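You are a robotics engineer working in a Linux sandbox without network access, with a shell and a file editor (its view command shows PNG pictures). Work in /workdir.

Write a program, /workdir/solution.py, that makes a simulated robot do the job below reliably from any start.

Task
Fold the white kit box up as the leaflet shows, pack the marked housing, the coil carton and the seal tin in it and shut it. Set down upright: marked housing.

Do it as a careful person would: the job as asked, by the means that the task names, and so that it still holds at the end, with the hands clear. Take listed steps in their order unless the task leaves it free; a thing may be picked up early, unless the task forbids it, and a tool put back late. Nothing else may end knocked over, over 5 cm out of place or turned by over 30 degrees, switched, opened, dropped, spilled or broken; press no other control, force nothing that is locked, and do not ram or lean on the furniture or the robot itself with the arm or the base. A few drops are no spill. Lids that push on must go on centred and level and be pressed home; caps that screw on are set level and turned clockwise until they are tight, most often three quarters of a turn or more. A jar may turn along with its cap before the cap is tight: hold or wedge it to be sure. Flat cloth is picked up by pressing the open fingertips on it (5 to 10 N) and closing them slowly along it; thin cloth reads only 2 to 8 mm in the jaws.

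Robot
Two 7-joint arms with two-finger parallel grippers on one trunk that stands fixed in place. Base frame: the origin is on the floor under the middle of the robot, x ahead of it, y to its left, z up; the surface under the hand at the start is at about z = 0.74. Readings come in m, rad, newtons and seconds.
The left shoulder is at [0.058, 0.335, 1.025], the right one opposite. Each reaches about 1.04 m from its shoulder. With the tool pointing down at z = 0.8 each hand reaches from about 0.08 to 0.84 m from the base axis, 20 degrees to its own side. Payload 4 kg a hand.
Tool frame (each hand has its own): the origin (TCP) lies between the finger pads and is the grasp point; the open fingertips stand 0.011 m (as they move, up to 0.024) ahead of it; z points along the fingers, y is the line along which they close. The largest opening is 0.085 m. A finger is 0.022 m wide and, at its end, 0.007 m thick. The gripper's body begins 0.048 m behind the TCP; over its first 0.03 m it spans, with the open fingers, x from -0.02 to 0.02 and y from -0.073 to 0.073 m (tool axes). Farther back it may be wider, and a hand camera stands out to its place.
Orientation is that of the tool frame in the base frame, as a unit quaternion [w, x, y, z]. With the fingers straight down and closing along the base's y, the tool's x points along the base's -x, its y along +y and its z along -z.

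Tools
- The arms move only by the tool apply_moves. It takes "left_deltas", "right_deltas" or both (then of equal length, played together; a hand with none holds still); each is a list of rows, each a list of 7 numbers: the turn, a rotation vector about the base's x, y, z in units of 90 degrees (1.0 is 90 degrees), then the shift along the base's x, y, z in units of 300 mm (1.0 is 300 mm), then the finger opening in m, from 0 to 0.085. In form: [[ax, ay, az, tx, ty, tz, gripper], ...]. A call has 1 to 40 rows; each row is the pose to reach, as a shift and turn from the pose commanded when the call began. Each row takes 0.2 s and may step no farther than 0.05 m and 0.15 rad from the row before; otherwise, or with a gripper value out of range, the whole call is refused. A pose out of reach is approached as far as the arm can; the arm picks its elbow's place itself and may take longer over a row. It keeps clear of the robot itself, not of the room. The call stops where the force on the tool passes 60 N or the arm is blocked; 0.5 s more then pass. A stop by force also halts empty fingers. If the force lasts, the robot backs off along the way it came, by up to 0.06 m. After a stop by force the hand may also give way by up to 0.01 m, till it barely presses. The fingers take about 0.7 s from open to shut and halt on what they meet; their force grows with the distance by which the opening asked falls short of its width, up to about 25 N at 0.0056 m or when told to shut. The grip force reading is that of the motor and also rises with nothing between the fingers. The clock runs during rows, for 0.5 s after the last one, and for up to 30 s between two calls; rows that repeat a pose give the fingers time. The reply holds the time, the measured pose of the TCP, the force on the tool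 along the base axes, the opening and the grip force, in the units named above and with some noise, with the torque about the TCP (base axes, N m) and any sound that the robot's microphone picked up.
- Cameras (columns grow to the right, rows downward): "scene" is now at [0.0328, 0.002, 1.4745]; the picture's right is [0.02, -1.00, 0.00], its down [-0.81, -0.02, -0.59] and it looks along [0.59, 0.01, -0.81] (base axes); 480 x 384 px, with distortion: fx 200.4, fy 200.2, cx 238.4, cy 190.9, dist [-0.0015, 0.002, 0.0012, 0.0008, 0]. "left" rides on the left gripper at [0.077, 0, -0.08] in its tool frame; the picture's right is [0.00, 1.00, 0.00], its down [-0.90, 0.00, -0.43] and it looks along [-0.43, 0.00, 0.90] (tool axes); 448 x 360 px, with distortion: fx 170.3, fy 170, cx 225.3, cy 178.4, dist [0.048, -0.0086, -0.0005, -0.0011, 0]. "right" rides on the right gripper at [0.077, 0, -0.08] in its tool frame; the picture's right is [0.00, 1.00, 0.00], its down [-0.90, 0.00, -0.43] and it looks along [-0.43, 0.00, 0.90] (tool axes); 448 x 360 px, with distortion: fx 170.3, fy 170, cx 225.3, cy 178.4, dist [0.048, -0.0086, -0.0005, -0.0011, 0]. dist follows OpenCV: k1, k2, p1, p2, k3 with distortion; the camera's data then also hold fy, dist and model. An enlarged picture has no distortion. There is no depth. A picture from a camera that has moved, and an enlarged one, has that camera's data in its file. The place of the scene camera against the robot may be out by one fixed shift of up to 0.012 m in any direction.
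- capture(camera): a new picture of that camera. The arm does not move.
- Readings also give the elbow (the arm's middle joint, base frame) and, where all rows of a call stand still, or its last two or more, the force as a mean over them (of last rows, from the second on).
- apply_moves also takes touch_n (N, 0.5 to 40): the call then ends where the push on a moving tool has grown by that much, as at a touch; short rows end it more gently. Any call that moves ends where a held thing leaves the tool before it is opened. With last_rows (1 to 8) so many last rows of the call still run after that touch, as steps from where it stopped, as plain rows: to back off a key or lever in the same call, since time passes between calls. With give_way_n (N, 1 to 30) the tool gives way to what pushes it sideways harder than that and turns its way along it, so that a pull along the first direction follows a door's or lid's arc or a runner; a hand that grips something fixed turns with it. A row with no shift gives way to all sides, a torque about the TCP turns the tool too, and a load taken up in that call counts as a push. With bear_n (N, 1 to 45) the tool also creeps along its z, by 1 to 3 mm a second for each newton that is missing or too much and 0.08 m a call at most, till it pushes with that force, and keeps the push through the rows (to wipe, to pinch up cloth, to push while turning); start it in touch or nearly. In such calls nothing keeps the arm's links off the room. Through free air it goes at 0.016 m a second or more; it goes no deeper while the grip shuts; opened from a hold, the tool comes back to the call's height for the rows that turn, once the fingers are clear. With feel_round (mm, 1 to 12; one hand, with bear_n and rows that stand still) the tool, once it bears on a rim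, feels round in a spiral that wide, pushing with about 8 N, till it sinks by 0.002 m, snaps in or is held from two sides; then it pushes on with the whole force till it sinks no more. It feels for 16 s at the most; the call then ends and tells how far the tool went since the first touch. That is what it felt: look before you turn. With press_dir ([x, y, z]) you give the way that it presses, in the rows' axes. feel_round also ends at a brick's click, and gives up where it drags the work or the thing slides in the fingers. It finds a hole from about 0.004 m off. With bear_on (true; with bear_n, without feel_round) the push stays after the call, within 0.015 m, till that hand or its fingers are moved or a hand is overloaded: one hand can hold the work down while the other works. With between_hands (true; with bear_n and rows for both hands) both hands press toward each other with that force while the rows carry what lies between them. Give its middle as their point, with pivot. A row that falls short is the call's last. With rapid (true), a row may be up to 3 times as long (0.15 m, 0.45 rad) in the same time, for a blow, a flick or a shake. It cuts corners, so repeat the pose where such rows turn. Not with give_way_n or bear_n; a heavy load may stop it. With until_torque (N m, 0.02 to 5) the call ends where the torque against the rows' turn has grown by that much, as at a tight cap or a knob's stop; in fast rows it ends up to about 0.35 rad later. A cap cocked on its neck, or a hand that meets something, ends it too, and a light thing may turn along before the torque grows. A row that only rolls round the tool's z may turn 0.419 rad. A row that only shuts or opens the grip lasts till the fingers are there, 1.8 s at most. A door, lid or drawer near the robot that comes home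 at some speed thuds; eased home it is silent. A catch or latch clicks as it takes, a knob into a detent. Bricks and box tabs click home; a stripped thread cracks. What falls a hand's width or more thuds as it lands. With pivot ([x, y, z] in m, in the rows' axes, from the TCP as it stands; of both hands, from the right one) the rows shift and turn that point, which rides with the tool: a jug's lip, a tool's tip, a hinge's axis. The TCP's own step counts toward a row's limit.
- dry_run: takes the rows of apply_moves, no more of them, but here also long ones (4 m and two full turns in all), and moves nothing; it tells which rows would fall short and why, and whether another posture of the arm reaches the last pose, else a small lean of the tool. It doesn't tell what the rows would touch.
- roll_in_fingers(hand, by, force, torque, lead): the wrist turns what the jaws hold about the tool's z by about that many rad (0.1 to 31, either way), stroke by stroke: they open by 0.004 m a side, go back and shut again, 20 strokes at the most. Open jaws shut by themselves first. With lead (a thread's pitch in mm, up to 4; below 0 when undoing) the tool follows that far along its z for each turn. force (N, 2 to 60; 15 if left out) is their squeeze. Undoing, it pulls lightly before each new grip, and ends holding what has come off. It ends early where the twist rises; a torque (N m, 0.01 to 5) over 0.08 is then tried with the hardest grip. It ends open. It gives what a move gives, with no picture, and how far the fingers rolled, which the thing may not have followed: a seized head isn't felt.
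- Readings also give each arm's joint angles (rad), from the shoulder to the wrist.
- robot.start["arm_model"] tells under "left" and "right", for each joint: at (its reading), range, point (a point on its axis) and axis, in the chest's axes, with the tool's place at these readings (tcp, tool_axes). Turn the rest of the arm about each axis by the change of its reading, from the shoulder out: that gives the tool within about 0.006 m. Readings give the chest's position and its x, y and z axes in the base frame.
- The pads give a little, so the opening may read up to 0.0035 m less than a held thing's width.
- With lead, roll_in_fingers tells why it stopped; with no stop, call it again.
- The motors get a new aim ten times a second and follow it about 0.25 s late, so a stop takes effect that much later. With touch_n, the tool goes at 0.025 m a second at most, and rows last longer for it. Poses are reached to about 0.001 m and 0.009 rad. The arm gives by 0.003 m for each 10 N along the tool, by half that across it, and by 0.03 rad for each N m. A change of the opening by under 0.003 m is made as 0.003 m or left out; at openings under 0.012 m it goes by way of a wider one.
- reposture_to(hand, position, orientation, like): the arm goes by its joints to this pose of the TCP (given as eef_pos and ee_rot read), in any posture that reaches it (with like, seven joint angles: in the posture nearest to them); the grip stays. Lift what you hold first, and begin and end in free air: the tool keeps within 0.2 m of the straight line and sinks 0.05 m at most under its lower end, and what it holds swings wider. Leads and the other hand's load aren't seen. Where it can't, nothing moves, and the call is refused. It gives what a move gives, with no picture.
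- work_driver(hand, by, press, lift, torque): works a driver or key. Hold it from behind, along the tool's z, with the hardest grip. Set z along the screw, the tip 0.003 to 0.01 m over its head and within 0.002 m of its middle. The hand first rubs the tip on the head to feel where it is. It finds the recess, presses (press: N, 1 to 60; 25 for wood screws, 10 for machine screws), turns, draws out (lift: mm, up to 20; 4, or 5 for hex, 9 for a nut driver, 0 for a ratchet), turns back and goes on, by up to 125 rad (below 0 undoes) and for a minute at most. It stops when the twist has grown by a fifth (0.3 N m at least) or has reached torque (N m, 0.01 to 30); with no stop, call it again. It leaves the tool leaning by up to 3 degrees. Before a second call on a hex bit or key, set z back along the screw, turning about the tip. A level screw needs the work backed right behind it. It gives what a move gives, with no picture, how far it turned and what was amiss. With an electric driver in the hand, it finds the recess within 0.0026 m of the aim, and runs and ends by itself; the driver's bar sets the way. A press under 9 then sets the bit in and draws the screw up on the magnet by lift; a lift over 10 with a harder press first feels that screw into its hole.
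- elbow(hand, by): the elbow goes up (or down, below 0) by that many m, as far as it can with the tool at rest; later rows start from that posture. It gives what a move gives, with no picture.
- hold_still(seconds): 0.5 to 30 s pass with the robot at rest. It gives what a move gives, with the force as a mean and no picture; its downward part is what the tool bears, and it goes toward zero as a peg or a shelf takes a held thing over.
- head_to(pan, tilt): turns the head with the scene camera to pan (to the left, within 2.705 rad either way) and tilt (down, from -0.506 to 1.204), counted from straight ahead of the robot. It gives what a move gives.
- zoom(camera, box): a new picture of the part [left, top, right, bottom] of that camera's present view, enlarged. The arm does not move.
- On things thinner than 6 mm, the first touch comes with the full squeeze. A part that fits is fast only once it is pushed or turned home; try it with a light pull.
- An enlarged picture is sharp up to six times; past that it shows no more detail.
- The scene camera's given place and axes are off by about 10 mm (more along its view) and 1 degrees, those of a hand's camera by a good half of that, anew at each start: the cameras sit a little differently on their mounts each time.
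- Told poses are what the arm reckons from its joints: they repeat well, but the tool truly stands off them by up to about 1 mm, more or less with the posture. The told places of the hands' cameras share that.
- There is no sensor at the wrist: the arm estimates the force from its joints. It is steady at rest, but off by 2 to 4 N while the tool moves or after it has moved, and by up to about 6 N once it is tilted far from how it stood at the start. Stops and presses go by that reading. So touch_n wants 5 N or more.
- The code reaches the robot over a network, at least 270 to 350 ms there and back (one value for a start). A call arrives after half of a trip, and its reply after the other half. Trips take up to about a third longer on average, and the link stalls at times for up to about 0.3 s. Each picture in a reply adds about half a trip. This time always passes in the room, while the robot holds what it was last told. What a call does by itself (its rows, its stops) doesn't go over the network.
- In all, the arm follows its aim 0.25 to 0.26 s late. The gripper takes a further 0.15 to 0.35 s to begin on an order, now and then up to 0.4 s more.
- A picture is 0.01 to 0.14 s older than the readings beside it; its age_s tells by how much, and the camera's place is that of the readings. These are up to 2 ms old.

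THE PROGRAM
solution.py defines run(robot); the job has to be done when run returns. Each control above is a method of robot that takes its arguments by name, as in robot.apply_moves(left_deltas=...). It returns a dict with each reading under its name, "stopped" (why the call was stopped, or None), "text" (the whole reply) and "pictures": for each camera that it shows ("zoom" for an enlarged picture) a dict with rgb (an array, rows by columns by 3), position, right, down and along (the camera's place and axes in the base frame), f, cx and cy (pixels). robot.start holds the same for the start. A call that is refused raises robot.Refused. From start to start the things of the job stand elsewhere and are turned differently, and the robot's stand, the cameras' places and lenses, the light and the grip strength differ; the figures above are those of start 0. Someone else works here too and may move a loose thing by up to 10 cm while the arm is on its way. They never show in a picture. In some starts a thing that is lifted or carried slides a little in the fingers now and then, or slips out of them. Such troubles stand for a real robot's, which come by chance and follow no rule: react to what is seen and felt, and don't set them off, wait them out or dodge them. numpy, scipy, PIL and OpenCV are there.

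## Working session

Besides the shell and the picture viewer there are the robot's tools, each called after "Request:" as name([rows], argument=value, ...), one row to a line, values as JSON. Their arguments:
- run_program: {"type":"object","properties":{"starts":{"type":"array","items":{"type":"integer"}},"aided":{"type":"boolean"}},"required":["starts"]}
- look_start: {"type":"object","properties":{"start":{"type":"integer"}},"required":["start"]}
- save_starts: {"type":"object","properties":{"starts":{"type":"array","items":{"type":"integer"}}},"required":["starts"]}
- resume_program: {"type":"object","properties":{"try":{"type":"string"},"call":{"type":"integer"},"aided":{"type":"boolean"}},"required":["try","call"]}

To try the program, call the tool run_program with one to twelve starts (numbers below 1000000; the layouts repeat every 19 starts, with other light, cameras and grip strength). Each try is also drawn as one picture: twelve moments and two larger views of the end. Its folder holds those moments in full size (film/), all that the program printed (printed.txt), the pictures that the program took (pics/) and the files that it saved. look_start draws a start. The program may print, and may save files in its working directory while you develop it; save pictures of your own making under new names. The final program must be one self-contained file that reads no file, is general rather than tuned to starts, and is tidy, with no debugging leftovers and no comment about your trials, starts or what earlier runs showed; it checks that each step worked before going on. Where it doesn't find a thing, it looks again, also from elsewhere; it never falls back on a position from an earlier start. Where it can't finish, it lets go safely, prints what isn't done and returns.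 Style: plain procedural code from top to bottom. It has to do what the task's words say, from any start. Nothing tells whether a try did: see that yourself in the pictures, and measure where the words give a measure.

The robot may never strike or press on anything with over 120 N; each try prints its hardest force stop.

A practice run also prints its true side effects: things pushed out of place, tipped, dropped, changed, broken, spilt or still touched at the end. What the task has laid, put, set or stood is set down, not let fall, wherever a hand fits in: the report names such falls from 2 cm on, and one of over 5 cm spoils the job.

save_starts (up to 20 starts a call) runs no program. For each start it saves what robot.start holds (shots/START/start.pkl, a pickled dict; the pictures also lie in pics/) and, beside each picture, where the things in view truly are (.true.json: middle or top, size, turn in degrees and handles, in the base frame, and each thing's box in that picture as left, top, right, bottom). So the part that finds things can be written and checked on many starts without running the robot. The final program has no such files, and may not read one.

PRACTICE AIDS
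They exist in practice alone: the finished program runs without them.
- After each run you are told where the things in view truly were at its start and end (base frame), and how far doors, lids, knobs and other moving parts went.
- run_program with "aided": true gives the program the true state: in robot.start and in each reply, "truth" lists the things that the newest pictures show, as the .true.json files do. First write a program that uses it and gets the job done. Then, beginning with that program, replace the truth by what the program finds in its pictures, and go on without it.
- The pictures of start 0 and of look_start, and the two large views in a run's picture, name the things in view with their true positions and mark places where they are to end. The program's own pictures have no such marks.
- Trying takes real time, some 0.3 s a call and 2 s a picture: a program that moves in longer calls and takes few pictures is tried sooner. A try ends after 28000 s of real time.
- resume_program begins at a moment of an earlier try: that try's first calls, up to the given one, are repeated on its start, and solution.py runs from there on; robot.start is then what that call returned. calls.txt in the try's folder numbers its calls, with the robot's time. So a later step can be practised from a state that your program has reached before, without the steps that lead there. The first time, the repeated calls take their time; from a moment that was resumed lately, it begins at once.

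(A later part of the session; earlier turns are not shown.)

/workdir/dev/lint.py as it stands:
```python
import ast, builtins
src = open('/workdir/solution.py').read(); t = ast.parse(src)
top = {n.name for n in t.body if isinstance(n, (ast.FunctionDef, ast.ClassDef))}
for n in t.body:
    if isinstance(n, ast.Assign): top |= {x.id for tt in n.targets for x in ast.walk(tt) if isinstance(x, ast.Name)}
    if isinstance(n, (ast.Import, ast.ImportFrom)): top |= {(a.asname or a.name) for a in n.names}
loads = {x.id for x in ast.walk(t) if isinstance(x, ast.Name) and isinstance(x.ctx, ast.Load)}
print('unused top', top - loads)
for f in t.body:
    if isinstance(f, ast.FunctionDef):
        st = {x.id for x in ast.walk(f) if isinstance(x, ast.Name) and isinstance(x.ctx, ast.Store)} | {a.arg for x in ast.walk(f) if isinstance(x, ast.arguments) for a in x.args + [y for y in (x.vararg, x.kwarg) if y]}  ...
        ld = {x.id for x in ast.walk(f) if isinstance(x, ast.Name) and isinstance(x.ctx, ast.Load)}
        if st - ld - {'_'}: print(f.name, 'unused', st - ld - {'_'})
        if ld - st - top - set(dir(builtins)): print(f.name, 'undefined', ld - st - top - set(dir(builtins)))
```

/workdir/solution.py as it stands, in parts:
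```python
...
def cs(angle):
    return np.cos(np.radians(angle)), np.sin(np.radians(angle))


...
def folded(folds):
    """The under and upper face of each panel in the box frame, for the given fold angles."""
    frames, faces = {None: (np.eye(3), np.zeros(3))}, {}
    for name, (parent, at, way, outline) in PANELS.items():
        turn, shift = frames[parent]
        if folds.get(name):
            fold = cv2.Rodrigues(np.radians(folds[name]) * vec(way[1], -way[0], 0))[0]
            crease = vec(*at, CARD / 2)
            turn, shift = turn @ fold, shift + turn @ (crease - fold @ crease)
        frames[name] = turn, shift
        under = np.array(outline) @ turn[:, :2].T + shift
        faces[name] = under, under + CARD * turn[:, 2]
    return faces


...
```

```bash
cd /workdir && cp solution.py dev/clean_071.py && sed -n 420,800p solution.py
```

```text
    return (clear * expected * edges(view['white'])).sum() / in_view, in_view / ((expected ** 2).sum() + 1e-6)


GRID = np.stack(np.mgrid[60:940:4, -440:700:4], -1).astype(float)


def from_above(view, image, height=0):
    """An image of a view, laid out on GRID at a height over the table."""
    pixels = project(view, np.dstack([GRID, np.full(GRID.shape[:2], S['table'] + height)])).astype(np.float32)
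    return cv2.remap(image, pixels[..., 0], pixels[..., 1], cv2.INTER_LINEAR)


def search_table(view, yaws, folds):
    """The place anywhere on the table where the box fits the picture best."""
    seen = from_above(view, view['clear'] * (2 * view['white'] - 1))
    row, column, half = 95, 140, 75
    best = []
    for yaw in yaws:
        shape = from_above(view, drawn(view, (*GRID[row, column], yaw), folds))
        shape = shape[row - half:row + half + 1, column - half:column + half + 1]
        pattern = 3 * shape - 2 * cv2.dilate(shape, np.ones((13, 13)))
        score = cv2.filter2D(seen, -1, pattern, borderType=cv2.BORDER_CONSTANT)
        best.append((score.max(), *GRID[np.unravel_index(score.argmax(), score.shape)], yaw))
    return vec(*max(best)[1:])


def fit_box(view, place, folds, free=()):
    """The box's place and the angles of the free folds, fitted to a view."""
    def angles(values):
        return {**folds, **dict(zip(free, values[3:]))}

    values = adjust(lambda v, blur: mismatch(view, v[:3], angles(v), blur), [*place] + [folds[name] for name in free],
                    [0.7, 0.7, 0.4] + [1.5] * len(free), [30, 30, 15] + [6] * len(free), (8, 3, 1.5))
    return values[:3], angles(values)


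def table_view():
    return head_view([(x, y, S['table']) for x in (170, 840) for y in (-330, 560)])


def box_view(folds):
    points = np.concatenate([upper for _, upper in folded(folds).values()])
    return head_view(to_base(np.r_[points + (25, 25, 0), points - (25, 25, 0)]))


def lid_guesses():
    """How a lid that has been lifted may stand: as last seen, shut, caught on the front wall, or sprung back more or less."""
    if 'back wall' not in S['folds']:
        return []
    last = lid(fold('back wall'), fold('lid'), fold('flap'))
    return [last, lid(87, 93, 86), lid(85, 78, 88), lid(80, 68, 70), lid(53, 46, 57), lid(53, 50, 40), lid(50, 14, 55), lid(5, 0, 55)]


def find_box(yaws):
    """Looks for the box all over the table and where it last lay, if need be with the head turned, and keeps its place."""
    for pan in (PAN, PAN, PAN + 0.35, PAN - 0.35):
        turn_head(pan)
        view = table_view()
        turn_head(PAN)
        shapes = [{**S['folds'], **guess} for guess in lid_guesses() or [{}]]
        fits = [(fit_box(view, place, folds)[0], folds) for folds in shapes
                for place in (search_table(view, yaws, folds), S['place']) if place is not None]
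        best = max(fits, key=lambda fit: agreement(view, *fit))
        quality, share = agreement(view, *best)
        if quality > 0.55 and share > 0.25:
            S['place'], S['folds'] = best
            return view
        park()
    raise Snag('the box is not to be seen')


def look(*guesses):
    """Fits the box anew in the head's picture. Of the guesses at some folds (the likeliest first) the best is refined."""
    known, guesses = S['folds'], guesses or lid_guesses()
    likeliest = {**known, **guesses[0]} if guesses else known
    sides = [name for name in known if name[0] == 'side' and known[name] > 60 and known.get('wall top', 0) < 80]
    view = box_view(likeliest)
    place, folds = fit_box(view, S['place'], likeliest, sides)
    if guesses:
        best = min(guesses, key=lambda guess: np.square(mismatch(view, place, {**folds, **guess}, 2)).sum())
        place, folds = fit_box(view, place, {**folds, **best}, list(dict.fromkeys([*best, *sides])))
    quality, share = agreement(view, place, folds)
    if quality < 0.45 or share < 0.1:
        raise Snag('the box does not look as it should')
    S['place'], S['folds'] = place, folds


def angle_of(name, likely):
    """Measures a fold."""
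    look(*({name: angle} for angle in (likely, *range(0, 130, 10))))
    return S['folds'][name]


def calibrate(stations):
    """Measures how the cameras sit on their mounts, from pictures of the flat blank taken at stations round it."""
    views = []
    middle = to_base(vec(*BLANK_MIDDLE, 0))
    for hand in stations:
        for x, y, z, yaw in stations[hand]:
            move(**{hand: base_pose(middle + (x, y, z), down(yaw), 85)}, roughly=True)
            views.append(take(hand, (56, 0, 392, 270)))
        park([hand])
    views.append(box_view({}))
    names = [*stations, 'scene']

    def errors(values):
        return dict(zip(names, values[3:].reshape(-1, 7)))

    def misfit(values, blur):
        return np.concatenate([(0.25 if view['name'] == 'right' else 1) * mismatch(view, values[:3], {}, blur, errors(values)[view['name']])
                               for view in views])

    values = adjust(misfit, np.r_[S['place'], np.zeros(7 * len(names))],
                    [0.7, 0.7, 0.4] + [0.7, 0.7, 1.5, 0.1, 0.1, 0.2, 0.4] * len(names),
                    [100, 100, 10] + [6, 6, 8, 0.6, 0.6, 0.6, 1] * len(stations) + [12, 12, 25, 1.2, 1.2, 1.2, 2], (20, 8, 3, 1.5))
    errors_before = dict(S['error'])
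    S['error'].update(errors(values))
    if any(agreement(view, values[:3], {}, 1.5)[0] < (0.25 if view['name'] == 'right' else 0.5) for view in views):
        S['error'] = errors_before
        raise Snag('the pictures of the blank do not agree')
    S['place'] = values[:3]


# ---------------------------------------------------------------- finding the things to pack

WAYS = np.array(cs(np.arange(0, 360, 10)))


def item_colour(view, name, any_way=False):
    """1 where a view shows the item's colour. A tin that may lie any way is also known by its metal, which is bluer than card."""
    red, green, blue = np.moveaxis(view['image'], 2, 0)
    if name == 'marked housing':
        found = (blue > 1.25 * green) & (red > 1.12 * green) & (blue > 0.1)
    elif name == 'coil carton':
        found = (red > 1.5 * blue * view['wood'][0] / view['wood'][2]) & (red > 1.55 * green) & (green > 1.4 * blue)
    else:
        found = (green > 1.2 * red) & (green > 1.1 * blue)
        if any_way:
            red, green, blue = np.moveaxis(cv2.GaussianBlur(view['image'], (0, 0), 1.2), 2, 0)
            found |= (blue > 1.05 * red) & (blue < 1.3 * red) & (green > red) & (red > 0.25)
    return found.astype(np.float32)


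def cap_colour(view):
    """1 where a view shows the yellow cap on the housing's top."""
    red, green, blue = np.moveaxis(view['image'], 2, 0)
    return ((green > 2 * blue) & (green > 0.65 * red) & (red > 0.4)).astype(np.float32)


def table_top(view):
    """1 on the cells of GRID that lie well inside the table's edges."""
    image = from_above(view, view['image'])
    wood = cv2.morphologyEx((image[..., 0] > 1.2 * image[..., 2]).astype(np.uint8), cv2.MORPH_OPEN, np.ones((9, 9)))
    if wood.any():
        cv2.fillConvexPoly(wood, cv2.convexHull(cv2.findNonZero(wood)), 1)
    return cv2.erode(wood, np.ones((9, 9)))


def spot(view, name):
    """Roughly where an item stands, or None."""
    for any_way in (False, name in S['upset']):
        seen = from_above(view, view['clear'] * item_colour(view, name, any_way), 0.7 * ITEMS[name][2])
        seen = (seen * table_top(view) if any_way else seen) > 0.5
        seen = cv2.morphologyEx(seen.astype(np.uint8), cv2.MORPH_CLOSE, np.ones((3, 3)))
        count, labels, stats, _ = cv2.connectedComponentsWithStats(cv2.morphologyEx(seen, cv2.MORPH_OPEN, np.ones((3, 3))))
        blobs = [(stats[i, 4], *GRID[labels == i].mean(0)) for i in range(1, count) if stats[i, 4] > 25 and stats[i, 2:4].max() < 26]
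        blobs = [blob for blob in blobs if blob[2] < 480]
        if blobs:
            return vec(*max(blobs)[1:])
    return None


def largest_patch(mask, least):
    """The pixels of a mask's largest patch; None if it is too small."""
    mask = cv2.morphologyEx(mask.astype(np.uint8), cv2.MORPH_OPEN, np.ones((3, 3)))
    count, labels, stats, _ = cv2.connectedComponentsWithStats(cv2.dilate(mask, np.ones((7, 7))))
    if count < 2 or stats[1:, 4].max() < least:
        return None
    return np.argwhere(mask * (labels == 1 + stats[1:, 4].argmax()))[:, ::-1]


def shape_of(name):
    """Points about an item's middle whose hull is its shape."""
    length, width, height = ITEMS[name]
    rim = length / 2 * WAYS.T if name == 'seal tin' else [(x * length / 2, y * width / 2) for x in (-1, 1) for y in (-1, 1)]
    return np.array([(x, y, z * height / 2) for x, y in rim for z in (-1, 1)])


def overhang(view, points, pixels):
    """How far the outline of some points stands out over a patch of pixels, in each of the WAYS."""
    depth = (points.mean(0) - view['at']) @ view['axes'][2]
    return ((project(view, points) @ WAYS).max(0) - (pixels @ WAYS).max(0) - 0.5) * depth / view['f']


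def fit_standing(view, name, floor, any_way):
    """The middle and turn of an upright item, from the outline of its colour in a close view; None unless it is seen whole."""
    length, _, height = ITEMS[name]
    disc = np.c_[(length / 2 if any_way else LABEL_RADIUS) * WAYS.T, np.full(36, height / 2)]
    shape = disc if name == 'seal tin' else shape_of(name)
    level = S['table'] + floor + height / 2
    pixels = largest_patch(item_colour(view, name, any_way), 300)
    if pixels is None:
        return None
    ray = np.r_[(pixels.mean(0) - view['centre']) / view['f'], 1] @ view['axes']
    x, y, _ = view['at'] + ray * (level - view['at'][2]) / ray[2]
    fits = [least_squares(lambda v: overhang(view, about_z(v[2]).apply(shape) + (*v[:2], level), pixels), (x, y, yaw), loss='soft_l1')
            for yaw in (0, 45, 90, 135)]
    best = min(fits, key=lambda fit: fit.cost)
    return (vec(*best.x[:2], level), about_z(best.x[2])) if np.abs(best.fun).mean() < 1.8 else None


def patches_near(views, masks, at, radius, least):
    """The views that show a patch of their mask near a point, each with that patch's hull."""
    found = []
    for view, mask in zip(views, masks):
        reach = radius * view['f'] / np.linalg.norm(at - view['at'])
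        near = cv2.circle(np.zeros_like(mask), project(view, at).astype(int).tolist(), int(reach), 1, -1)
        pixels = largest_patch(mask * near, least)
        if pixels is not None:
            found.append((view, cv2.convexHull(pixels.astype(np.int32))[:, 0]))
    return found


def fit_tumbled(views, name, at):
    """The middle and turn of an item that may lie any way, from its outline in several views; None if they do not agree."""
    shape, near = shape_of(name), vec(*at, S['table'] + 22)
    seen = patches_near(views, [item_colour(view, name, True) for view in views], near, 60, 300)
    if len(seen) < 3:
        return None

    def misfit(values):
        points = Rot.from_rotvec(values[3:], degrees=True).apply(shape) + values[:3]
        rest = np.concatenate([overhang(view, points, pixels) for view, pixels in seen])
        aloft = points[:, 2].min() - S['table'] - CARD / 2
        # Where the shape stands out, the item may be hidden; and it may lie on top of something.
        return np.r_[np.where(rest > 0, 1.5 * np.arctan(rest / 1.5), rest), 9 * np.arctan(aloft / 3)]

    starts = [about_z(yaw) * Rot.from_euler('xy', lying, degrees=True) for yaw in (0, 45, 90, 135)
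              for lying in ((0, 0), (90, 0), (0, 90), (0, 45), (0, -45))]
    best = min((least_squares(misfit, np.r_[near, start.as_rotvec(degrees=True)], loss='soft_l1', max_nfev=30) for start in starts),
               key=lambda fit: fit.cost)
    if np.abs(best.fun[:-1]).mean() > 1.8:
        return None
    middle, (along, across, up) = best.x[:3], Rot.from_rotvec(best.x[3:], degrees=True).as_matrix().T
    if name == 'marked housing':
        caps = patches_near(views, [cap_colour(view) for view in views], middle, 36, 250)
        cap = least_squares(lambda p: np.r_[np.ravel([project(view, p) - (pixels.min(0) + pixels.max(0)) / 2 for view, pixels in caps]),
                                            0.2 * (p - middle + (0, 0, 2))], middle).x
        up = max((up, -up, across, -across), key=lambda way: way @ (cap - middle))
    elif up[2] < 0:
        up = -up
    if name == 'seal tin':
        along = np.cross(np.cross((0, 0, 1), up), up)
    return middle, Rot.align_vectors([up, along / np.linalg.norm(along)], [(0, 0, 1), (1, 0, 0)])[0]

# ---------------------------------------------------------------- laying the blank out

def working_room():
    """Box-frame points that cover the blank and the room round it that the fingers need."""
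    zones = ((152, -125, 260), (90, -160, -125), (30, -225, -160))
    return np.array([(x, y, 0) for half, low, high in zones for x in np.linspace(-half, half, half // 10)
                     for y in np.linspace(low, high, (high - low) // 20 + 2)])


def distances(taken):
    """For each cell of GRID, how far it is to the nearest one that is taken."""
    return 4 * cv2.distanceTransform((~taken).astype(np.uint8), cv2.DIST_L2, 5)


def survey(view):
    """The table's near edge, and maps of the distance to the leaflet and to the items."""
    blank = cv2.dilate(from_above(view, drawn(view, S['place'], S['folds'])), np.ones((5, 5))) > 0.2
    white = (from_above(view, view['clear'] * view['white']) > 0.7) & ~blank & (GRID[..., 0] > S['place'][0])
    leaflet = cv2.morphologyEx(white.astype(np.uint8), cv2.MORPH_OPEN, np.ones((5, 5))) > 0
    items = np.zeros_like(leaflet)
    for name, size in ITEMS.items():
        at = spot(view, name)
        if at is not None:
            items |= np.linalg.norm(GRID - at, axis=2) < size[0] / 2 + 3
    image = from_above(view, view['image'])
    top = cv2.morphologyEx(((image[..., 0] > 1.2 * image[..., 2]) | blank).astype(np.uint8), cv2.MORPH_OPEN, np.ones((9, 9)))
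    ahead = np.abs(GRID[0, :, 1] - 170) < 200
    return np.median(GRID[top[:, ahead].argmax(0), 0, 0]) + 8, distances(leaflet), distances(items)


def room_at(room, points):
    cells = np.clip(np.round((points[..., :2] - GRID[0, 0]) / 4).astype(int), 0, np.array(room.shape) - 1)
    return room[cells[..., 0], cells[..., 1]]


def plan_slide(view):
    """Places of the blank along a way to where both hands can work on it, squared up with its lid to the left."""
    edge, to_leaflet, to_items = survey(view)
    zone, outline = working_room(), np.concatenate([under for under, _ in folded({}).values()])

    def awkwardness(goal):
        room = min(room_at(to_items, zone + goal).min(), room_at(to_leaflet, zone + goal).min() - 12)
        stretch = np.linalg.norm((goal - SHOULDER['right'])[:2]) - 695
        return (max(0, 16 - room) ** 2 + 3 * max(0, edge + 145 - goal[0]) + 2 * max(0, stretch)
                + 0.2 * abs(goal[0] - 460) + 0.25 * abs(goal[1] - 140))

    goal = min((vec(x, y, 0) for x in range(320, 561, 5) for y in range(110, 251, 5)), key=awkwardness)
    yaw, middle = wrap(S['place'][2]), vec(*BLANK_MIDDLE, 0)

    def way(via):
        knots = np.array([(*to_base(middle)[:2], yaw), (*via, yaw), (*via, 0), goal + middle])
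        legs = np.concatenate([np.linspace(a, b, 13)[1:] for a, b in zip(knots, knots[1:])])
        c, s = cs(legs[:, 2])
        return legs - np.c_[c * middle[0] - s * middle[1], s * middle[0] + c * middle[1], 0 * c]

    def risk(places):
        turns = Rot.from_euler('z', places[:, 2], degrees=True).as_matrix()
        points = outline @ turns.transpose(0, 2, 1) + places[:, None]
        room = np.minimum(room_at(np.minimum(to_leaflet, to_items), points), points[..., 0] - 125).min(1)
        lengths = np.linalg.norm(np.diff(np.r_[[(*S['place'][:2], yaw)], places], axis=0) * (1, 1, 3), axis=1)
        return (lengths * (1 + (np.maximum(0, 25 - room) / 5) ** 2)).sum()

    return min((way((x, y)) for x in np.arange(edge + 130, 620, 15) for y in range(60, 381, 15)), key=risk)


def slide_blank(places):
    """Takes the blank along a way by the left hand's open fingertips, pressed on a side panel.

    There they stand close to the corners that the panel rests on, so that the blank also turns with them.
    """
    start = vec(*S['place'][:2], wrap(S['place'][2]))
    places = places[np.abs(places[:, 2] - start[2]) <= 48]
    midway = (start[2] + places[-1, 2]) / 2
    side, hand_yaw = -np.sign(cs(midway)[0]), 180 * (midway < -2)
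    if min(np.linalg.norm(to_base(vec(108 * side, 0, 0), place)[:2] - SHOULDER['left'][:2]) for place in [start, *places]) < 250:
        side = -side

    def on_side(place, height):
        return base_pose(to_base(vec(108 * side, 0, height), place), down(place[2] + hand_yaw), 85)

    move(left=[on_side(start, 120), on_side(start, 20)])
    if not move(left=on_side(start, -20), touch=8):
        raise Snag('the table was not felt')
    S['table'] = tips('left')[2] - CARD - 1
    move(left=[on_side(place, -2) for place in [start, *places, places[-1]]] + [on_side(places[-1], 15)], step=18)


def lay_out():
    """Squares the flat blank up in front of the robot and calibrates the cameras on it."""
    park()
    find_box(range(-180, 180, 10))
    calibrate({'left': [(-70, 0, 170, 20), (20, 0, 170, 140)]})
    for stroke in range(16):
        places = plan_slide(find_box(range(-180, 180, 10)))
        if stroke and np.linalg.norm(places[-1, :2] - S['place'][:2]) < 12 and abs(wrap(S['place'][2])) < 4:
            break
        slide_blank(places)
        park()
    else:
        raise Snag('the blank does not go where it is pushed')
    S['place'][2] = wrap(S['place'][2])
    calibrate({'left': [(-70, 100, 170, 10), (-50, -60, 90, 10), (50, 20, 170, 165)],
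               'right': [(-60, -110, 140, -10), (-50, -70, 60, -10), (0, -80, 120, -90), (40, -110, 120, -170)]})


# ---------------------------------------------------------------- folding

def aside(hand):
    """The way up and out of the head's view of the box."""
    where = (0, 300, 110) if hand == 'left' else (0, -230, 100)
    return way_back(hand, pose(where, down(10 * SIDE[hand]), S[hand][2]), 75)


def press(hand, x, y, turn, force=29, height=CARD):
    """Brings the shut fingers down on the box and leaves them pushing."""
    def at(z):
        return pose((x, y, height + z), turn)

    move(**{hand: [raised(hand, 75), at(80 - height / 2), at(30), at(6)]})
    free = bearing(hand)
    move(**{hand: [at(1), at(-3), at(-7), at(-7)]})
    push = bearing(hand) - free
    if push < 4:
        raise Snag('the %s hand does not feel the box' % hand)
    stiffness = np.clip(push / max(to_box(tips(hand))[2] - height + 7, 1), 1.1, 3.5)
    move(step=5, **{hand: [at(-7 - np.clip((force - push) / stiffness, -5, 17))] * 2})
```

```bash
cd /workdir && python3 - <<'E'
import glob,cv2,numpy as np,os
runs=sorted(glob.glob('runs/071_start*')+glob.glob('runs/072_start*'))
for k,part in enumerate((runs[:10],runs[10:])):
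    ims=[]
    for r in part:
        fs=sorted(glob.glob(r+'/pics/*_zoom.png'))
        for f in (fs[-3],fs[-1]):
            im=cv2.resize(cv2.imread(f),(320,256)); cv2.putText(im,r[-3:],(4,18),0,0.6,(0,255,255),2); ims.append(im)
    while len(ims)%4: ims.append(np.zeros_like(ims[0]))
    cv2.imwrite(f'/tmp/end{k}.png',np.vstack([np.hstack(ims[i:i+4]) for i in range(0,len(ims),4)]))
E
```

```text
(no output)
```

View /tmp/end0.png

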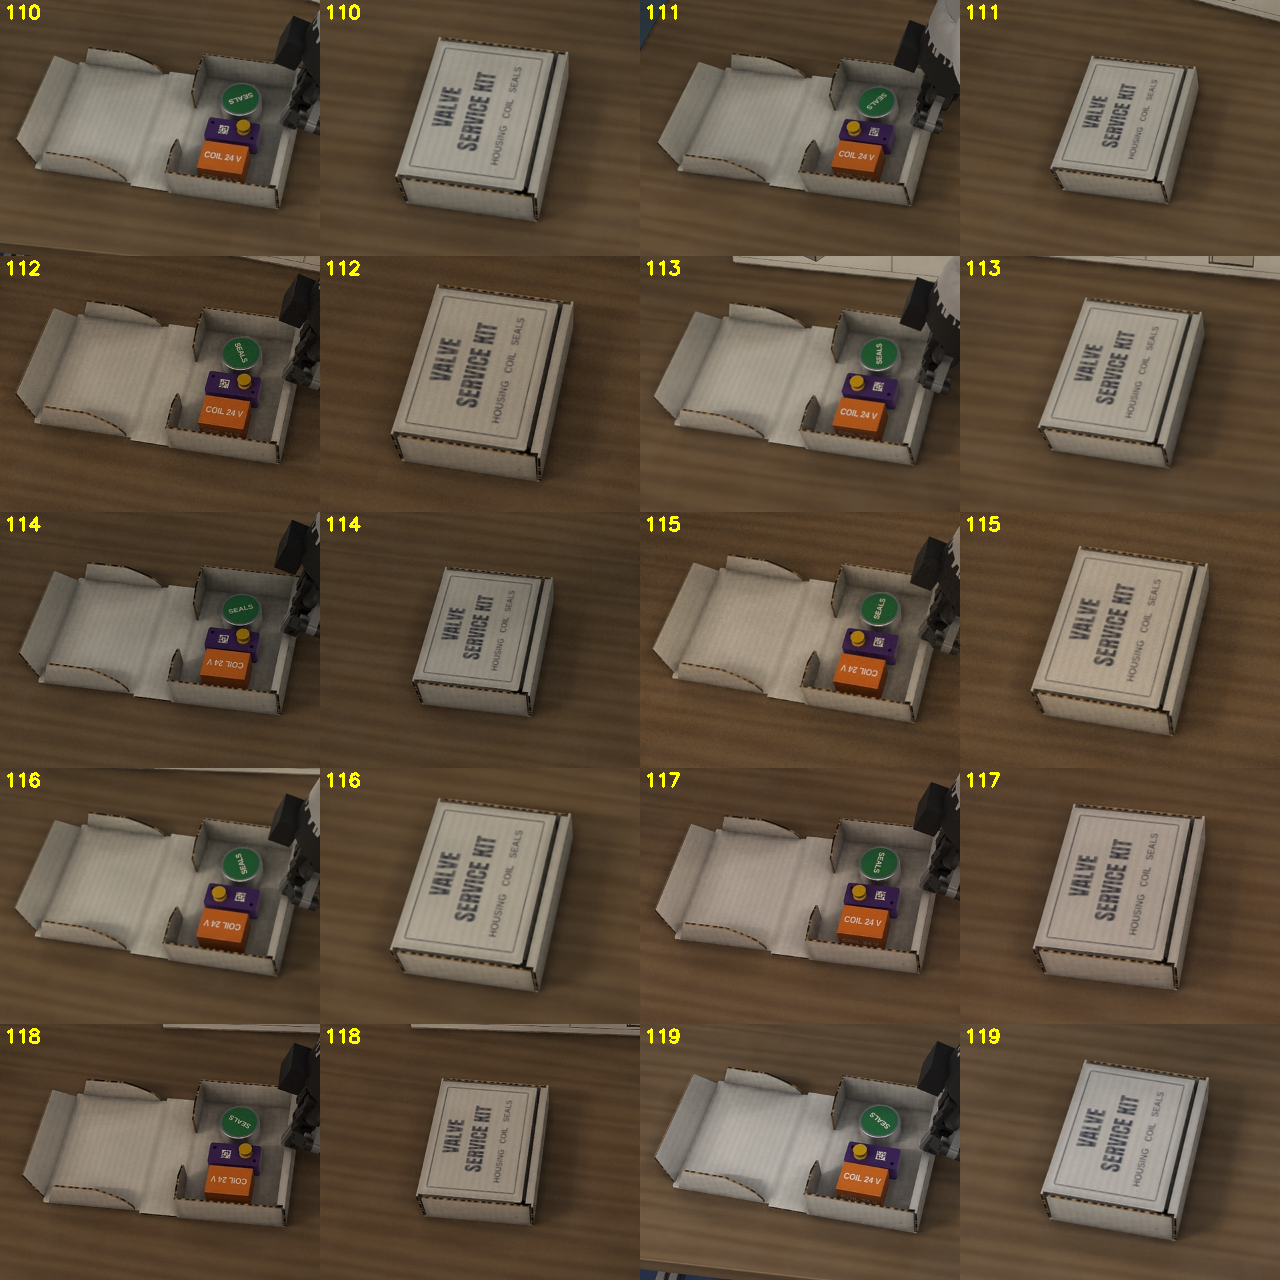

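View /tmp/end1.png

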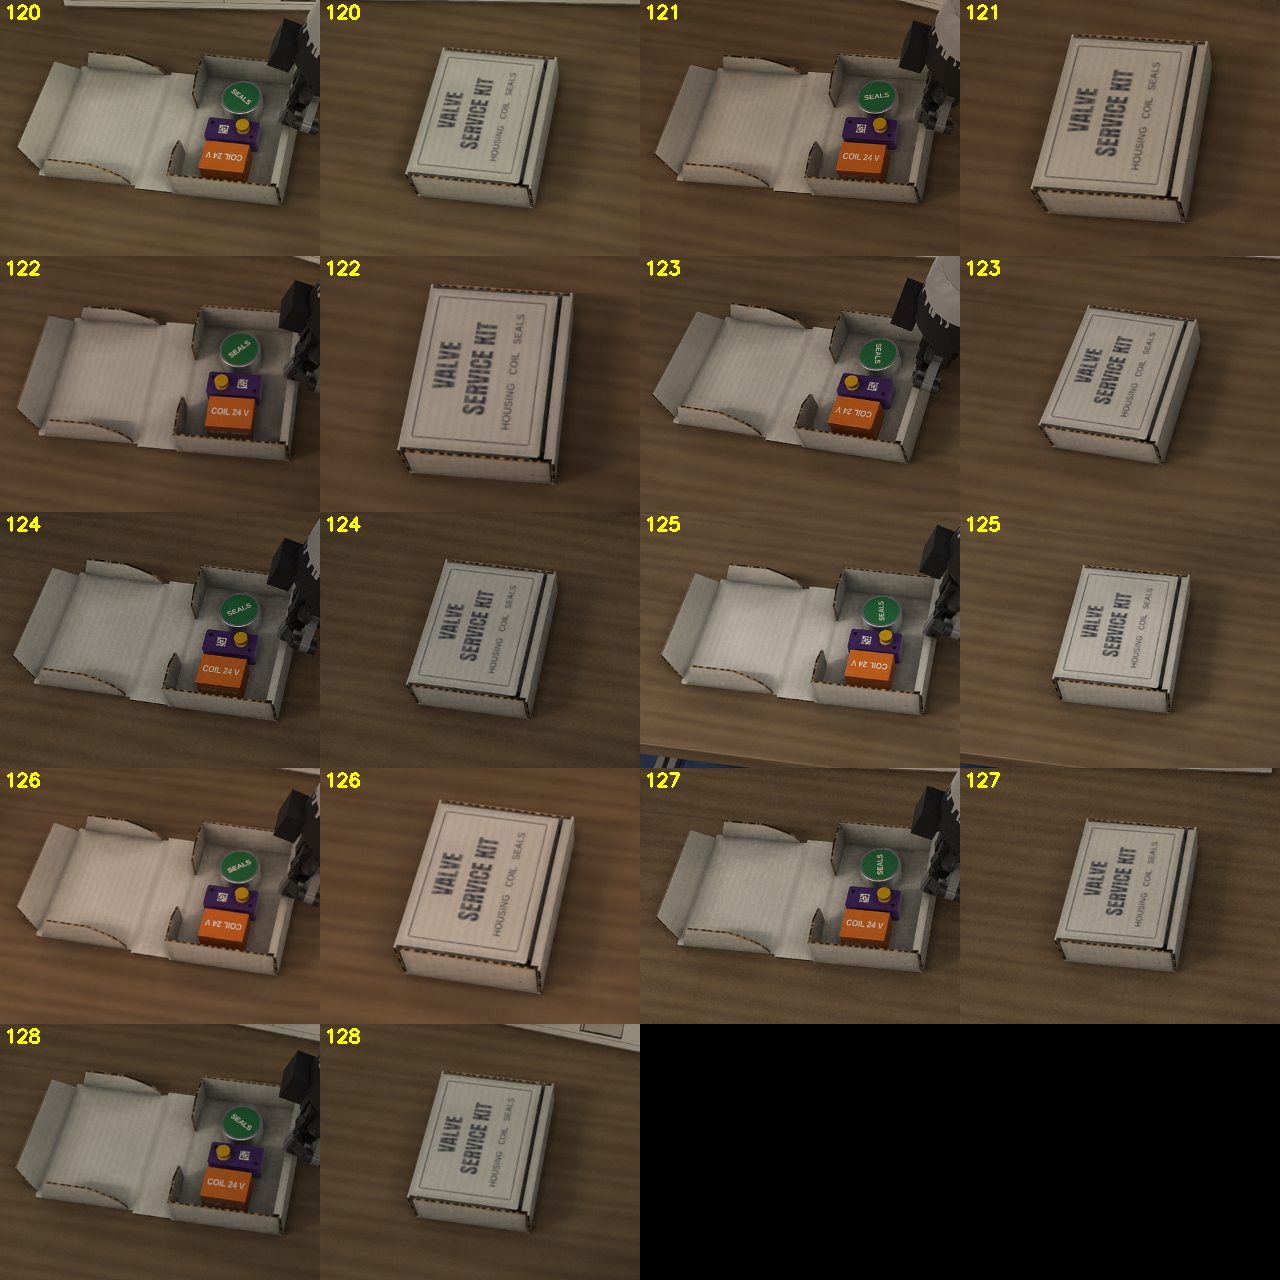

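```bash
cd /workdir && sed -n '800,/^# -* packing/p' solution.py
```

```text
    move(step=5, **{hand: [at(-7 - np.clip((force - push) / stiffness, -5, 17))] * 2})
    look()


def break_crease(name, finger, width, outward, lean, low):
    """Lifts a flat panel off the table: a left fingertip presses against its free edge and carries it up by friction."""
    def arc(angle):
        return finger(width * cs(angle)[0] - 12, low + width * cs(angle)[1], lean)

    def pushed_back():
        return np.dot(S['reply']['left_wrist_force'][:2], cs(outward + S['place'][2]))

    held = S['right']
    for _ in range(5):
        if fold(name) > 10:
            return
        move(left=[raised('left', 75), finger(width + 7, 80, lean), finger(width + 7, 12, lean)])
        free = pushed_back()
        move(step=6, left=[finger(width + 6, low, lean)] * 2)
        move(step=4, left=[arc(0)] * 2, right=shifted('right', 6.6 * vec(*cs(outward), 0)))
        move(step=6, left=[arc(angle) for angle in np.linspace(5, 43, 8)])
        S['folds'][name] = 15 if pushed_back() - free > 5 else 2
        move(step=10, left=[finger(width + 7, width * cs(43)[1] - 3, lean), finger(width + 7, 4, lean)], right=held)
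        look()


def raise_panel(name, finger, width, most, dwell, enough, leans):
    """Folds a panel over by its outer face, holds it there so that the crease takes a set, and lets it come back.

    leans are the hand's at the start of the fold and at its end.
    """
    def arc(angle):
        c, s = cs(angle)
        return finger((width - 9.5) * c + 1.5 * s, 1.5 + (width - 9.5) * s - 1.5 * c, np.interp(angle, (45, 95), leans))

    beside = finger(width + 7, 4, leans[0])
    if np.linalg.norm(beside[0] - S['left'][0]) > 50:
        move(left=[raised('left', 75), finger(width + 7, 80, leans[0])])
    move(step=20, left=beside)
    move(step=12, left=[finger(width, 3, leans[0])] + [arc(angle) for angle in np.linspace(15, most, 12)])
    wait(dwell)
    move(step=20, left=[arc(angle) for angle in np.linspace(most, 0.47 * most, 5)[1:]])
    move(left=aside('left'))
    if angle_of(name, 0.58 * most) < enough:
        raise Snag('a panel of the box does not stay up')


def edge_of_fingers(crease, sx, y):
    """Poses for the shut fingers' narrow side, so far out from a crease along y and so high.

    A lean is outward; below 0 it is away from the other hand instead.
    """
    def finger(out, z, lean):
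        turn = down(0, lean, 90 - 90 * sx) if lean > 0 else down(0, -lean, 90)
        return pose((sx * (crease + out), y, z), turn, 0, (11 * sx, 0, 0))
    return finger


def outer_finger(x, crease, sy, gap):
    """Poses for the pad of the open hand's outer finger, so far out from a crease along x and so high."""
    def finger(out, z, lean):
        return pose((x, crease + sy * out, z), down(0, lean, 90 * sy), gap, (0, sy * gap / 2, 0))
    return finger


def raise_sides():
    press('right', 0, -42, down(0, 35, -90))
    for sx, y in ((-1, -10), (1, 25)):
        if fold(('side', sx)) < 72:
            break_crease(('side', sx), edge_of_fingers(81.5, sx, y), 41.8, 90 - 90 * sx, 0, -2)
            raise_panel(('side', sx), edge_of_fingers(81.5, sx, 25), 41.8, 143, 8, 72, (8, 0))


def turn_ear(hand, sx, sy):
    """The shut fingers sweep an ear round its upright crease."""
    def at(angle, z=10):
        c, s = cs(angle)
        point = vec(sx * 84, sy * 58.3) + 36 * vec(-sx * s, sy * c) + (1.5 + 11 * abs(c) + 8 * abs(s)) * vec(sx * c, sy * s)
        return pose((*point, z), down(0, 12, 90 * sy))

    if fold(('ear', sx, sy)) > 72:
        return
    move(**{hand: [raised(hand, 75), at(-25, 80), at(-25)]})
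    move(step=15, **{hand: [at(angle) for angle in np.linspace(0, 155, 11)]})
    wait(3)
    move(step=25, **{hand: [at(angle) for angle in np.linspace(155, 75, 4)[1:]] + [at(75, 75)]})
    move(**{hand: aside(hand)})
    if angle_of(('ear', sx, sy), 88) < 72:
        raise Snag('an ear does not stay in')


def turn_back_ears_in():
    if bearing('right') < 15:
        press('right', 0, -42, down(0, 35, -90))
    for sx in (1, -1):
        turn_ear('left', sx, 1)
    move(right=aside('right'))


def turn_front_ears_in():
    press('left', 0, 42, down(0, 35, 90))
    for sx in (1, -1):
        turn_ear('right', sx, -1)


def raise_front():
    """Curls the front's last panel up by its free edge, then lifts the front wall by it."""
    finger, width = outer_finger(0, -61.5, -1, 60), 89.5

    def arc(angle):
        return finger(width * cs(angle)[0] - 10, width * cs(angle)[1], 12)

    if bearing('left') < 15:
        press('left', 0, 42, down(0, 35, 90))
    if fold('inner wall') < 20:
        held = S['left']
        move(right=[raised('right', 75), finger(width + 9, 70, 12), finger(width + 9, 12, 12)])
        move(step=6, right=[finger(width + 7, 0, 12)] * 2)
        move(step=4, right=[arc(0)] * 2, left=shifted('left', (0, -5.5, 0)))
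        move(step=6, right=[arc(angle) for angle in range(3, 19, 3)]
             + [finger(*at) for at in ((68, 33, 14), (60, 37, 16), (50, 40, 18), (44, 40, 20))])
        move(step=20, right=[finger(70, 35, 25), finger(110, 25, 35)], left=held)
        look(front(1, 8, 38), front(0, 4, 20), front(0, 0, 0))
        if fold('wall top') + fold('inner wall') < 24:
            raise Snag('the front does not come off the table')
    move(right=[raised('right', 40), finger(110, 25, 35)])
    move(step=20, right=finger(80, 7, 40))
    move(step=8, right=[finger(56, 7, 40)] + [finger(52 * cs(angle)[0] + 1, 52 * cs(angle)[1], 40 - angle / 9)
                                              for angle in (12, 20, 28, 36, 44, 52, 60, 70, 80, 90)])
    wait(2)
    move(step=20, right=[finger(20, 50, 30), finger(50, 48, 30), finger(110, 52, 35), finger(150, 35, 38)])
    look(front(30, 4, 28), front(15, 4, 28), front(1, 8, 38))
    if fold('front wall') < 15:
        raise Snag('the front wall does not stay up')


def roll_over():
    """The right hand's fingers roll the front over the ears and pinch it shut; the left hand presses its tabs home."""
    def inner(x, out, z, gap):
        return pose((x, -61.5 - out, z), down(0, 38, -90), gap, (0, gap / 2, 0))

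    def outer(out, z, lean, gap):
        return pose((-45, -61.5 - out, z), down(0, lean, -90), gap, (0, -gap / 2, 0))

    def pinch(z, gap=0):
        return pose((-45, -58.1, z), down(), gap)

    def on_top(z):
        return pose((52, to_box(tips('right'))[1] + 1, z), down(0, 40, 90))

    if bearing('left') < 15:
        press('left', 0, 42, down(0, 35, 90))
    move(right=[raised('right', 50), inner(0, 100, 75, 60), inner(0, 96, 48, 60)])
    move(step=8, right=[inner(0, out, z, 60) for out, z in ((60, 50), (40, 56), (20, 60), (5, 61), (-10, 61))])
    look(front(87, 11, 45), front(35, 4, 28))
    if fold('front wall') < 70:
        raise Snag('the front wall does not come up')
    move(right=[inner(0, -10, 61, gap) for gap in (55, 50, 45, 42)])
    move(step=10, right=inner(-45, -10, 61, 42))
    move(step=5, right=outer(4.5, 36, 38, 42))
    for out, z, lean, gap in ((4, 33, 25, 40), (3.5, 29, 12, 36), (3, 24, 0, 31), (2.5, 17, 0, 23), (2, 12, 0, 16), (1.5, 9, 0, 9)):
        move(step=5, right=[outer(out, z, lean, S['right'][2])] + [outer(out, z, lean, gap)] * 2)
    S['heard'] = ''
    move(right=[pinch(9)] * 4)
    move(right=[pinch(z) for z in (4, 4, 4, -2, -2, -2, -8, -8, -8)])
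    move(left=[raised('left', 40), pose((50, 20, 75), down(0, 40, 90)), on_top(68)])
    move(left=on_top(53))
    for z in range(44, 15, -6):
        move(step=4, left=[on_top(z)] * 2)
        if bearing('left') > (28 if S['heard'].count('click') > 1 else 42):
            break
    move(right=[pinch(8)] * 2 + [pinch(8, 30)] * 4)
    move(step=15, right=pinch(75, 30))
    move(right=aside('right'))
    move(left=aside('left'))
    S['folds'].update({name: 89 for name in PANELS if name[0] == 'side' or name[0] == 'ear' and name[2] < 0})
    look(front(90, 85, 95), front(70, 45, 95), front(52, 30, 70), front(45, 10, 45), front(30, 4, 28))
    if fold('front wall') < 80:
        S['folds'].update({name: 78 for name in PANELS if name[0] == 'side'})
        raise Snag('the tabs do not click home')
    S['folds'].update(front(90, 85, 95))


def raise_wings():
    press('right', 0, 126, down(0, 35, -90))
    for sx, y in ((-1, 158), (1, 182)):
        if fold(('wing', sx)) < 89:
            break_crease(('wing', sx), edge_of_fingers(77.3, sx, y), 34, 90 - 90 * sx, 0, -1 - sx)
            raise_panel(('wing', sx), edge_of_fingers(77.3, sx, 182), 34, 161, 6, 89, (8, -10))


def raise_flap():
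    press('right', -25, 158, down(0, 35, -90))
    finger = outer_finger(20, 217.8, 1, 24)
    break_crease('flap', finger, 34, 90, 12, 0)
    for most in (108, 120):
        if fold('flap') < 55:
            raise_panel('flap', finger, 34, most, 3, 40, (22, 22))
    move(right=aside('right'))
    park()


# ---------------------------------------------------------------- packing
```

```bash
cd /workdir && awk '/is not in the box/{f=1} f' solution.py
```

```text
        raise Snag('the %s is not in the box' % name)


# ---------------------------------------------------------------- shutting the lid

def on_lid(back, top, along):
    """A point (y, z) of the lid's outer face, so far from its crease, for the angles of the back wall and the lid."""
    return vec(61.5, 1.5) + 43.1 * vec(*cs(back)) + along * vec(*cs(back + top)) + 1.5 * vec(*cs(back + top - 90))


def behind_lid(point, lean, gap, offset):
    """The left hand's pose at a point (y, z) on the box's middle line, its wrist turned away from its stop."""
    return pose((0, *point), down(180, lean, 90), gap, (0, -offset, 0))


def leading_finger(point, lean=50, gap=0):
    return behind_lid(point, lean, gap, -gap / 2 - 7)


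def raise_lid():
    """The left hand lifts the lid by its end, gets under it and stands it up."""
    length = 157.8

    def finger(out, z, lean):
        return behind_lid((61.5 + out, z), lean, 60, 30)

    def arc(angle):
        return finger(length * cs(angle)[0] - 7 - angle / 5, 4.5 + length * cs(angle)[1], 33)

    if S['folds'].setdefault('back wall', 0) < 20:
        move(left=[raised('left', 90), finger(length + 35, 90, 33), finger(length + 35, 20, 33)])
        move(step=20, left=[finger(length + 22, 6, 33)] + [finger(length + 5, 4.5, 33)] * 2)
        move(step=4, left=[arc(0)] * 2)
        move(step=8, left=[arc(angle) for angle in (2, 4, 7, 10, 14, 18, 23)])
        wait(2)
        move(step=20, left=[finger(length + 5, 55, 33), finger(length + 40, 50, 33), finger(length + 60, 110, 45)])
    move(left=[raised('left', 110)] + [leading_finger(point) for point in ((288, 110), (288, 60), (258, 16))])
    move(step=12, left=leading_finger((209.5, 15)))
    move(step=12, left=[leading_finger(on_lid(back, 25, 104) - (0, 9 * (back < 50))) for back in (5, 10, 20, 30, 45, 60, 75, 92)])
    wait(3)
    S['folds'].update({name: 90 for name in PANELS if name[0] == 'ear'})
    look(lid(91, 27, fold('flap')), lid(5, 0, fold('flap')))
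    if fold('back wall') < 70:
        raise Snag('the lid does not come up')


def lowered(top, lean=None):
    """The left hand's pose, open across the back wall and the lid, that holds the lid at an angle."""
    y, z = on_lid(91, top - 1, 72)
    return behind_lid((y, z), lean or np.degrees(np.arccos((64.5 - y) / 80)), 80, -40)


def tucking(y, z, lean=10):
    return pose((0, y, z), down(90, lean, -90), 0, (-11, 0, 0))


def tuck_flap():
    """The side of the right fingers takes the flap's edge round and holds it until it is well behind the front wall."""
    angles = np.linspace(np.clip(fold('flap'), 42, 62), 100, 7)
    arc = [on_lid(91, 64, 113.2) + 34 * vec(*cs(155 + angle)) + (4, -10) for angle in angles]
    for _ in range(3):
        move(step=20, right=[tucking(-88, 64, 12), tucking(-88, arc[0][1] + 4, 12)])
        move(step=6, left=[lowered(58, 40), lowered(65)])
        free = bearing('left')
        move(step=4, right=[tucking(*point) for point in [arc[0] + (-7, 4), *arc]])
        move(step=3, left=[lowered(72), lowered(79)])
        move(step=2, left=lowered(84), right=tucking(-48, 51))
        move(step=15, right=[tucking(-60, 53), tucking(-100, 70)])
        move(step=4, left=lowered(90))
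        if bearing('left') - free < 12:
            return
    raise Snag('the flap does not go in')


def shut_lid():
    """The left hand lowers the lid, while the right tucks its flap in."""
    # The right hand holds the front wall down; its wrist winds the long way round, so that its camera is out of the lid's way.
    move(right=[raised('right', 110)] + [pose((0, -170, 110), down(yaw)) for yaw in (-90, -180, -270)])
    look()
    press('right', 0, -61, down(90, 22, -90), 26, 47)
    if fold('lid') < 38:
        raise_lid()
        move(step=12, left=leading_finger(on_lid(92, 28, 72), 45))
        move(left=[leading_finger(on_lid(92, 28, 72), 45, gap) for gap in (14, 26, 38, 50, 60, 70, 80, 80)])
        move(step=8, left=[lowered(36, 50), lowered(45, 48)])
    else:
        # A lid that has sprung back stands up already.
        move(left=[raised('left', 150)] + [behind_lid(point, 44, 80, -40) for point in ((220, 150), (150, 110), (95, 90))])
    move(step=8, left=lowered(52, 44))
    move(step=10, right=[tucking(-50, 62, 22)] * 2)
    tuck_flap()
    S['folds'].update(lid(87, 93, 86))
    wait(5)
    move(step=4, left=[shifted('left', (0, 3, 4)), shifted('left', (0, 6, 12))])
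    move(step=20, left=shifted('left', (0, 30, 70)))
    park()
    look()
    if fold('back wall') + fold('lid') < 171:
        raise Snag('the lid does not stay shut')


# ---------------------------------------------------------------- the job

def begin(robot):
    S.clear()
    S.update(robot=robot, reply=robot.start, heard='', pan=None, held=None, upset=set(), felt=[], table=740.0,
             place=None, folds={}, colours={}, error={name: np.zeros(7) for name in ('scene', *HANDS)})
    for hand in HANDS:
        S[hand] = measured(hand)


def let_go():
    """Puts a held item back where it stood, and takes both hands off the box and away."""
    if S['held'] and measured('right')[2] > S['held']['width'] - 6:
        try:
            move(right=raised('right', CARRY))
            set_down(*S['held']['from'])
        except Snag:
            move(right=shifted('right', (0, 0, -CARRY - 10)), touch=6, roughly=True)
    S['held'] = None
    for hand in HANDS:
        point, turn, gap = measured(hand)
        if gap > S[hand][2] + 3:
            move(**{hand: [(point, turn, min(85, gap + 12))] * 4}, roughly=True)
        if tips(hand)[2] < S['table'] + 150:
            move(step=15, **{hand: (point - turn.apply([0, 0, 25]), turn, S[hand][2])}, roughly=True)
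    park()


def take_stock():
    """After a snag: finds the box again and makes room round it."""
    find_box(S['place'][2] + np.arange(-40, 41, 10))
    look()
    if fold('front wall') < 80:
        clear_room()


STEPS = [('get ready', get_ready), ('lay the blank out', lay_out), ('make room', clear_room),
         ('raise the sides', raise_sides), ('turn the back ears in', turn_back_ears_in),
         ('turn the front ears in', turn_front_ears_in), ('raise the front wall', raise_front),
         ('roll the front wall over', roll_over), ('raise the wings', raise_wings), ('raise the flap', raise_flap),
         *[('pack the ' + name, pack, name) for name in ITEMS], ('shut the lid', shut_lid)]


def run(robot):
    begin(robot)
    for number, (what, step, *arguments) in enumerate(STEPS):
        for attempt in range(8):
            try:
                if attempt:
                    let_go()
                if attempt and number > 1:
                    take_stock()
                step(*arguments)
                break
            except (Snag, robot.Refused, ValueError) as snag:
                print('Could not %s: %s.' % (what, snag))
        else:
            print('Not done: ' + ', '.join(what for what, *_ in STEPS[number:]) + '.')
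            try:
                let_go()
            except (Snag, robot.Refused) as snag:
                print('The hands are not clear: %s.' % snag)
            return
    print('The box is folded, packed and shut.')
```

```bash
cd /workdir && python3 - <<'E'
import re
def sub(f,a,b):
    s=open(f).read(); assert s.count(a)==1,(f,a,s.count(a)); open(f,'w').write(s.replace(a,b))
import glob
def where(a):
    fs=[f for f in sorted(glob.glob('dev/p[1-9]_*.py')) if a in open(f).read()]; assert len(fs)==1,(a,fs); return fs[0]
for a,b in [("            fold = cv2.Rodrigues(np.radians(folds[name])","            bend = cv2.Rodrigues(np.radians(folds[name])"),
            ("turn @ fold, shift + turn @ (crease - fold @ crease)","turn @ bend, shift + turn @ (crease - bend @ crease)"),
            ("-440:700:4], -1).astype(float)\n","-440:700:4], -1).astype(float)  # the base frame's x and y, in cells of 4 mm\n"),
            ("WAYS = np.array(cs(np.arange(0, 360, 10)))\n","WAYS = np.array(cs(np.arange(0, 360, 10)))  # directions all round, in a plane\n")]:
    sub(where(a),a,b)
f=where('laying the blank out'); s=open(f).read(); print(f,repr(s[:60]))
i=s.index('# ---------------------------------------------------------------- laying')
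if i<5: open(f,'w').write('\n\n'+s[i:])
else: open(f,'w').write(s[:i].rstrip('\n')+'\n\n\n'+s[i:])
E
python3 dev/mk.py && python3 dev/lint.py; diff dev/clean_071.py solution.py; awk 'length>140' solution.py | wc -l
```

```text
dev/p3_layout.py '\n# ---------------------------------------------------------'
unused top {'run'}
276c276
<             fold = cv2.Rodrigues(np.radians(folds[name]) * vec(way[1], -way[0], 0))[0]
---
>             bend = cv2.Rodrigues(np.radians(folds[name]) * vec(way[1], -way[0], 0))[0]
278c278
<             turn, shift = turn @ fold, shift + turn @ (crease - fold @ crease)
---
>             turn, shift = turn @ bend, shift + turn @ (crease - bend @ crease)
423c423
< GRID = np.stack(np.mgrid[60:940:4, -440:700:4], -1).astype(float)
---
> GRID = np.stack(np.mgrid[60:940:4, -440:700:4], -1).astype(float)  # the base frame's x and y, in cells of 4 mm
545c545
< WAYS = np.array(cs(np.arange(0, 360, 10)))
---
> WAYS = np.array(cs(np.arange(0, 360, 10)))  # directions all round, in a plane
673a674
> 
0
```

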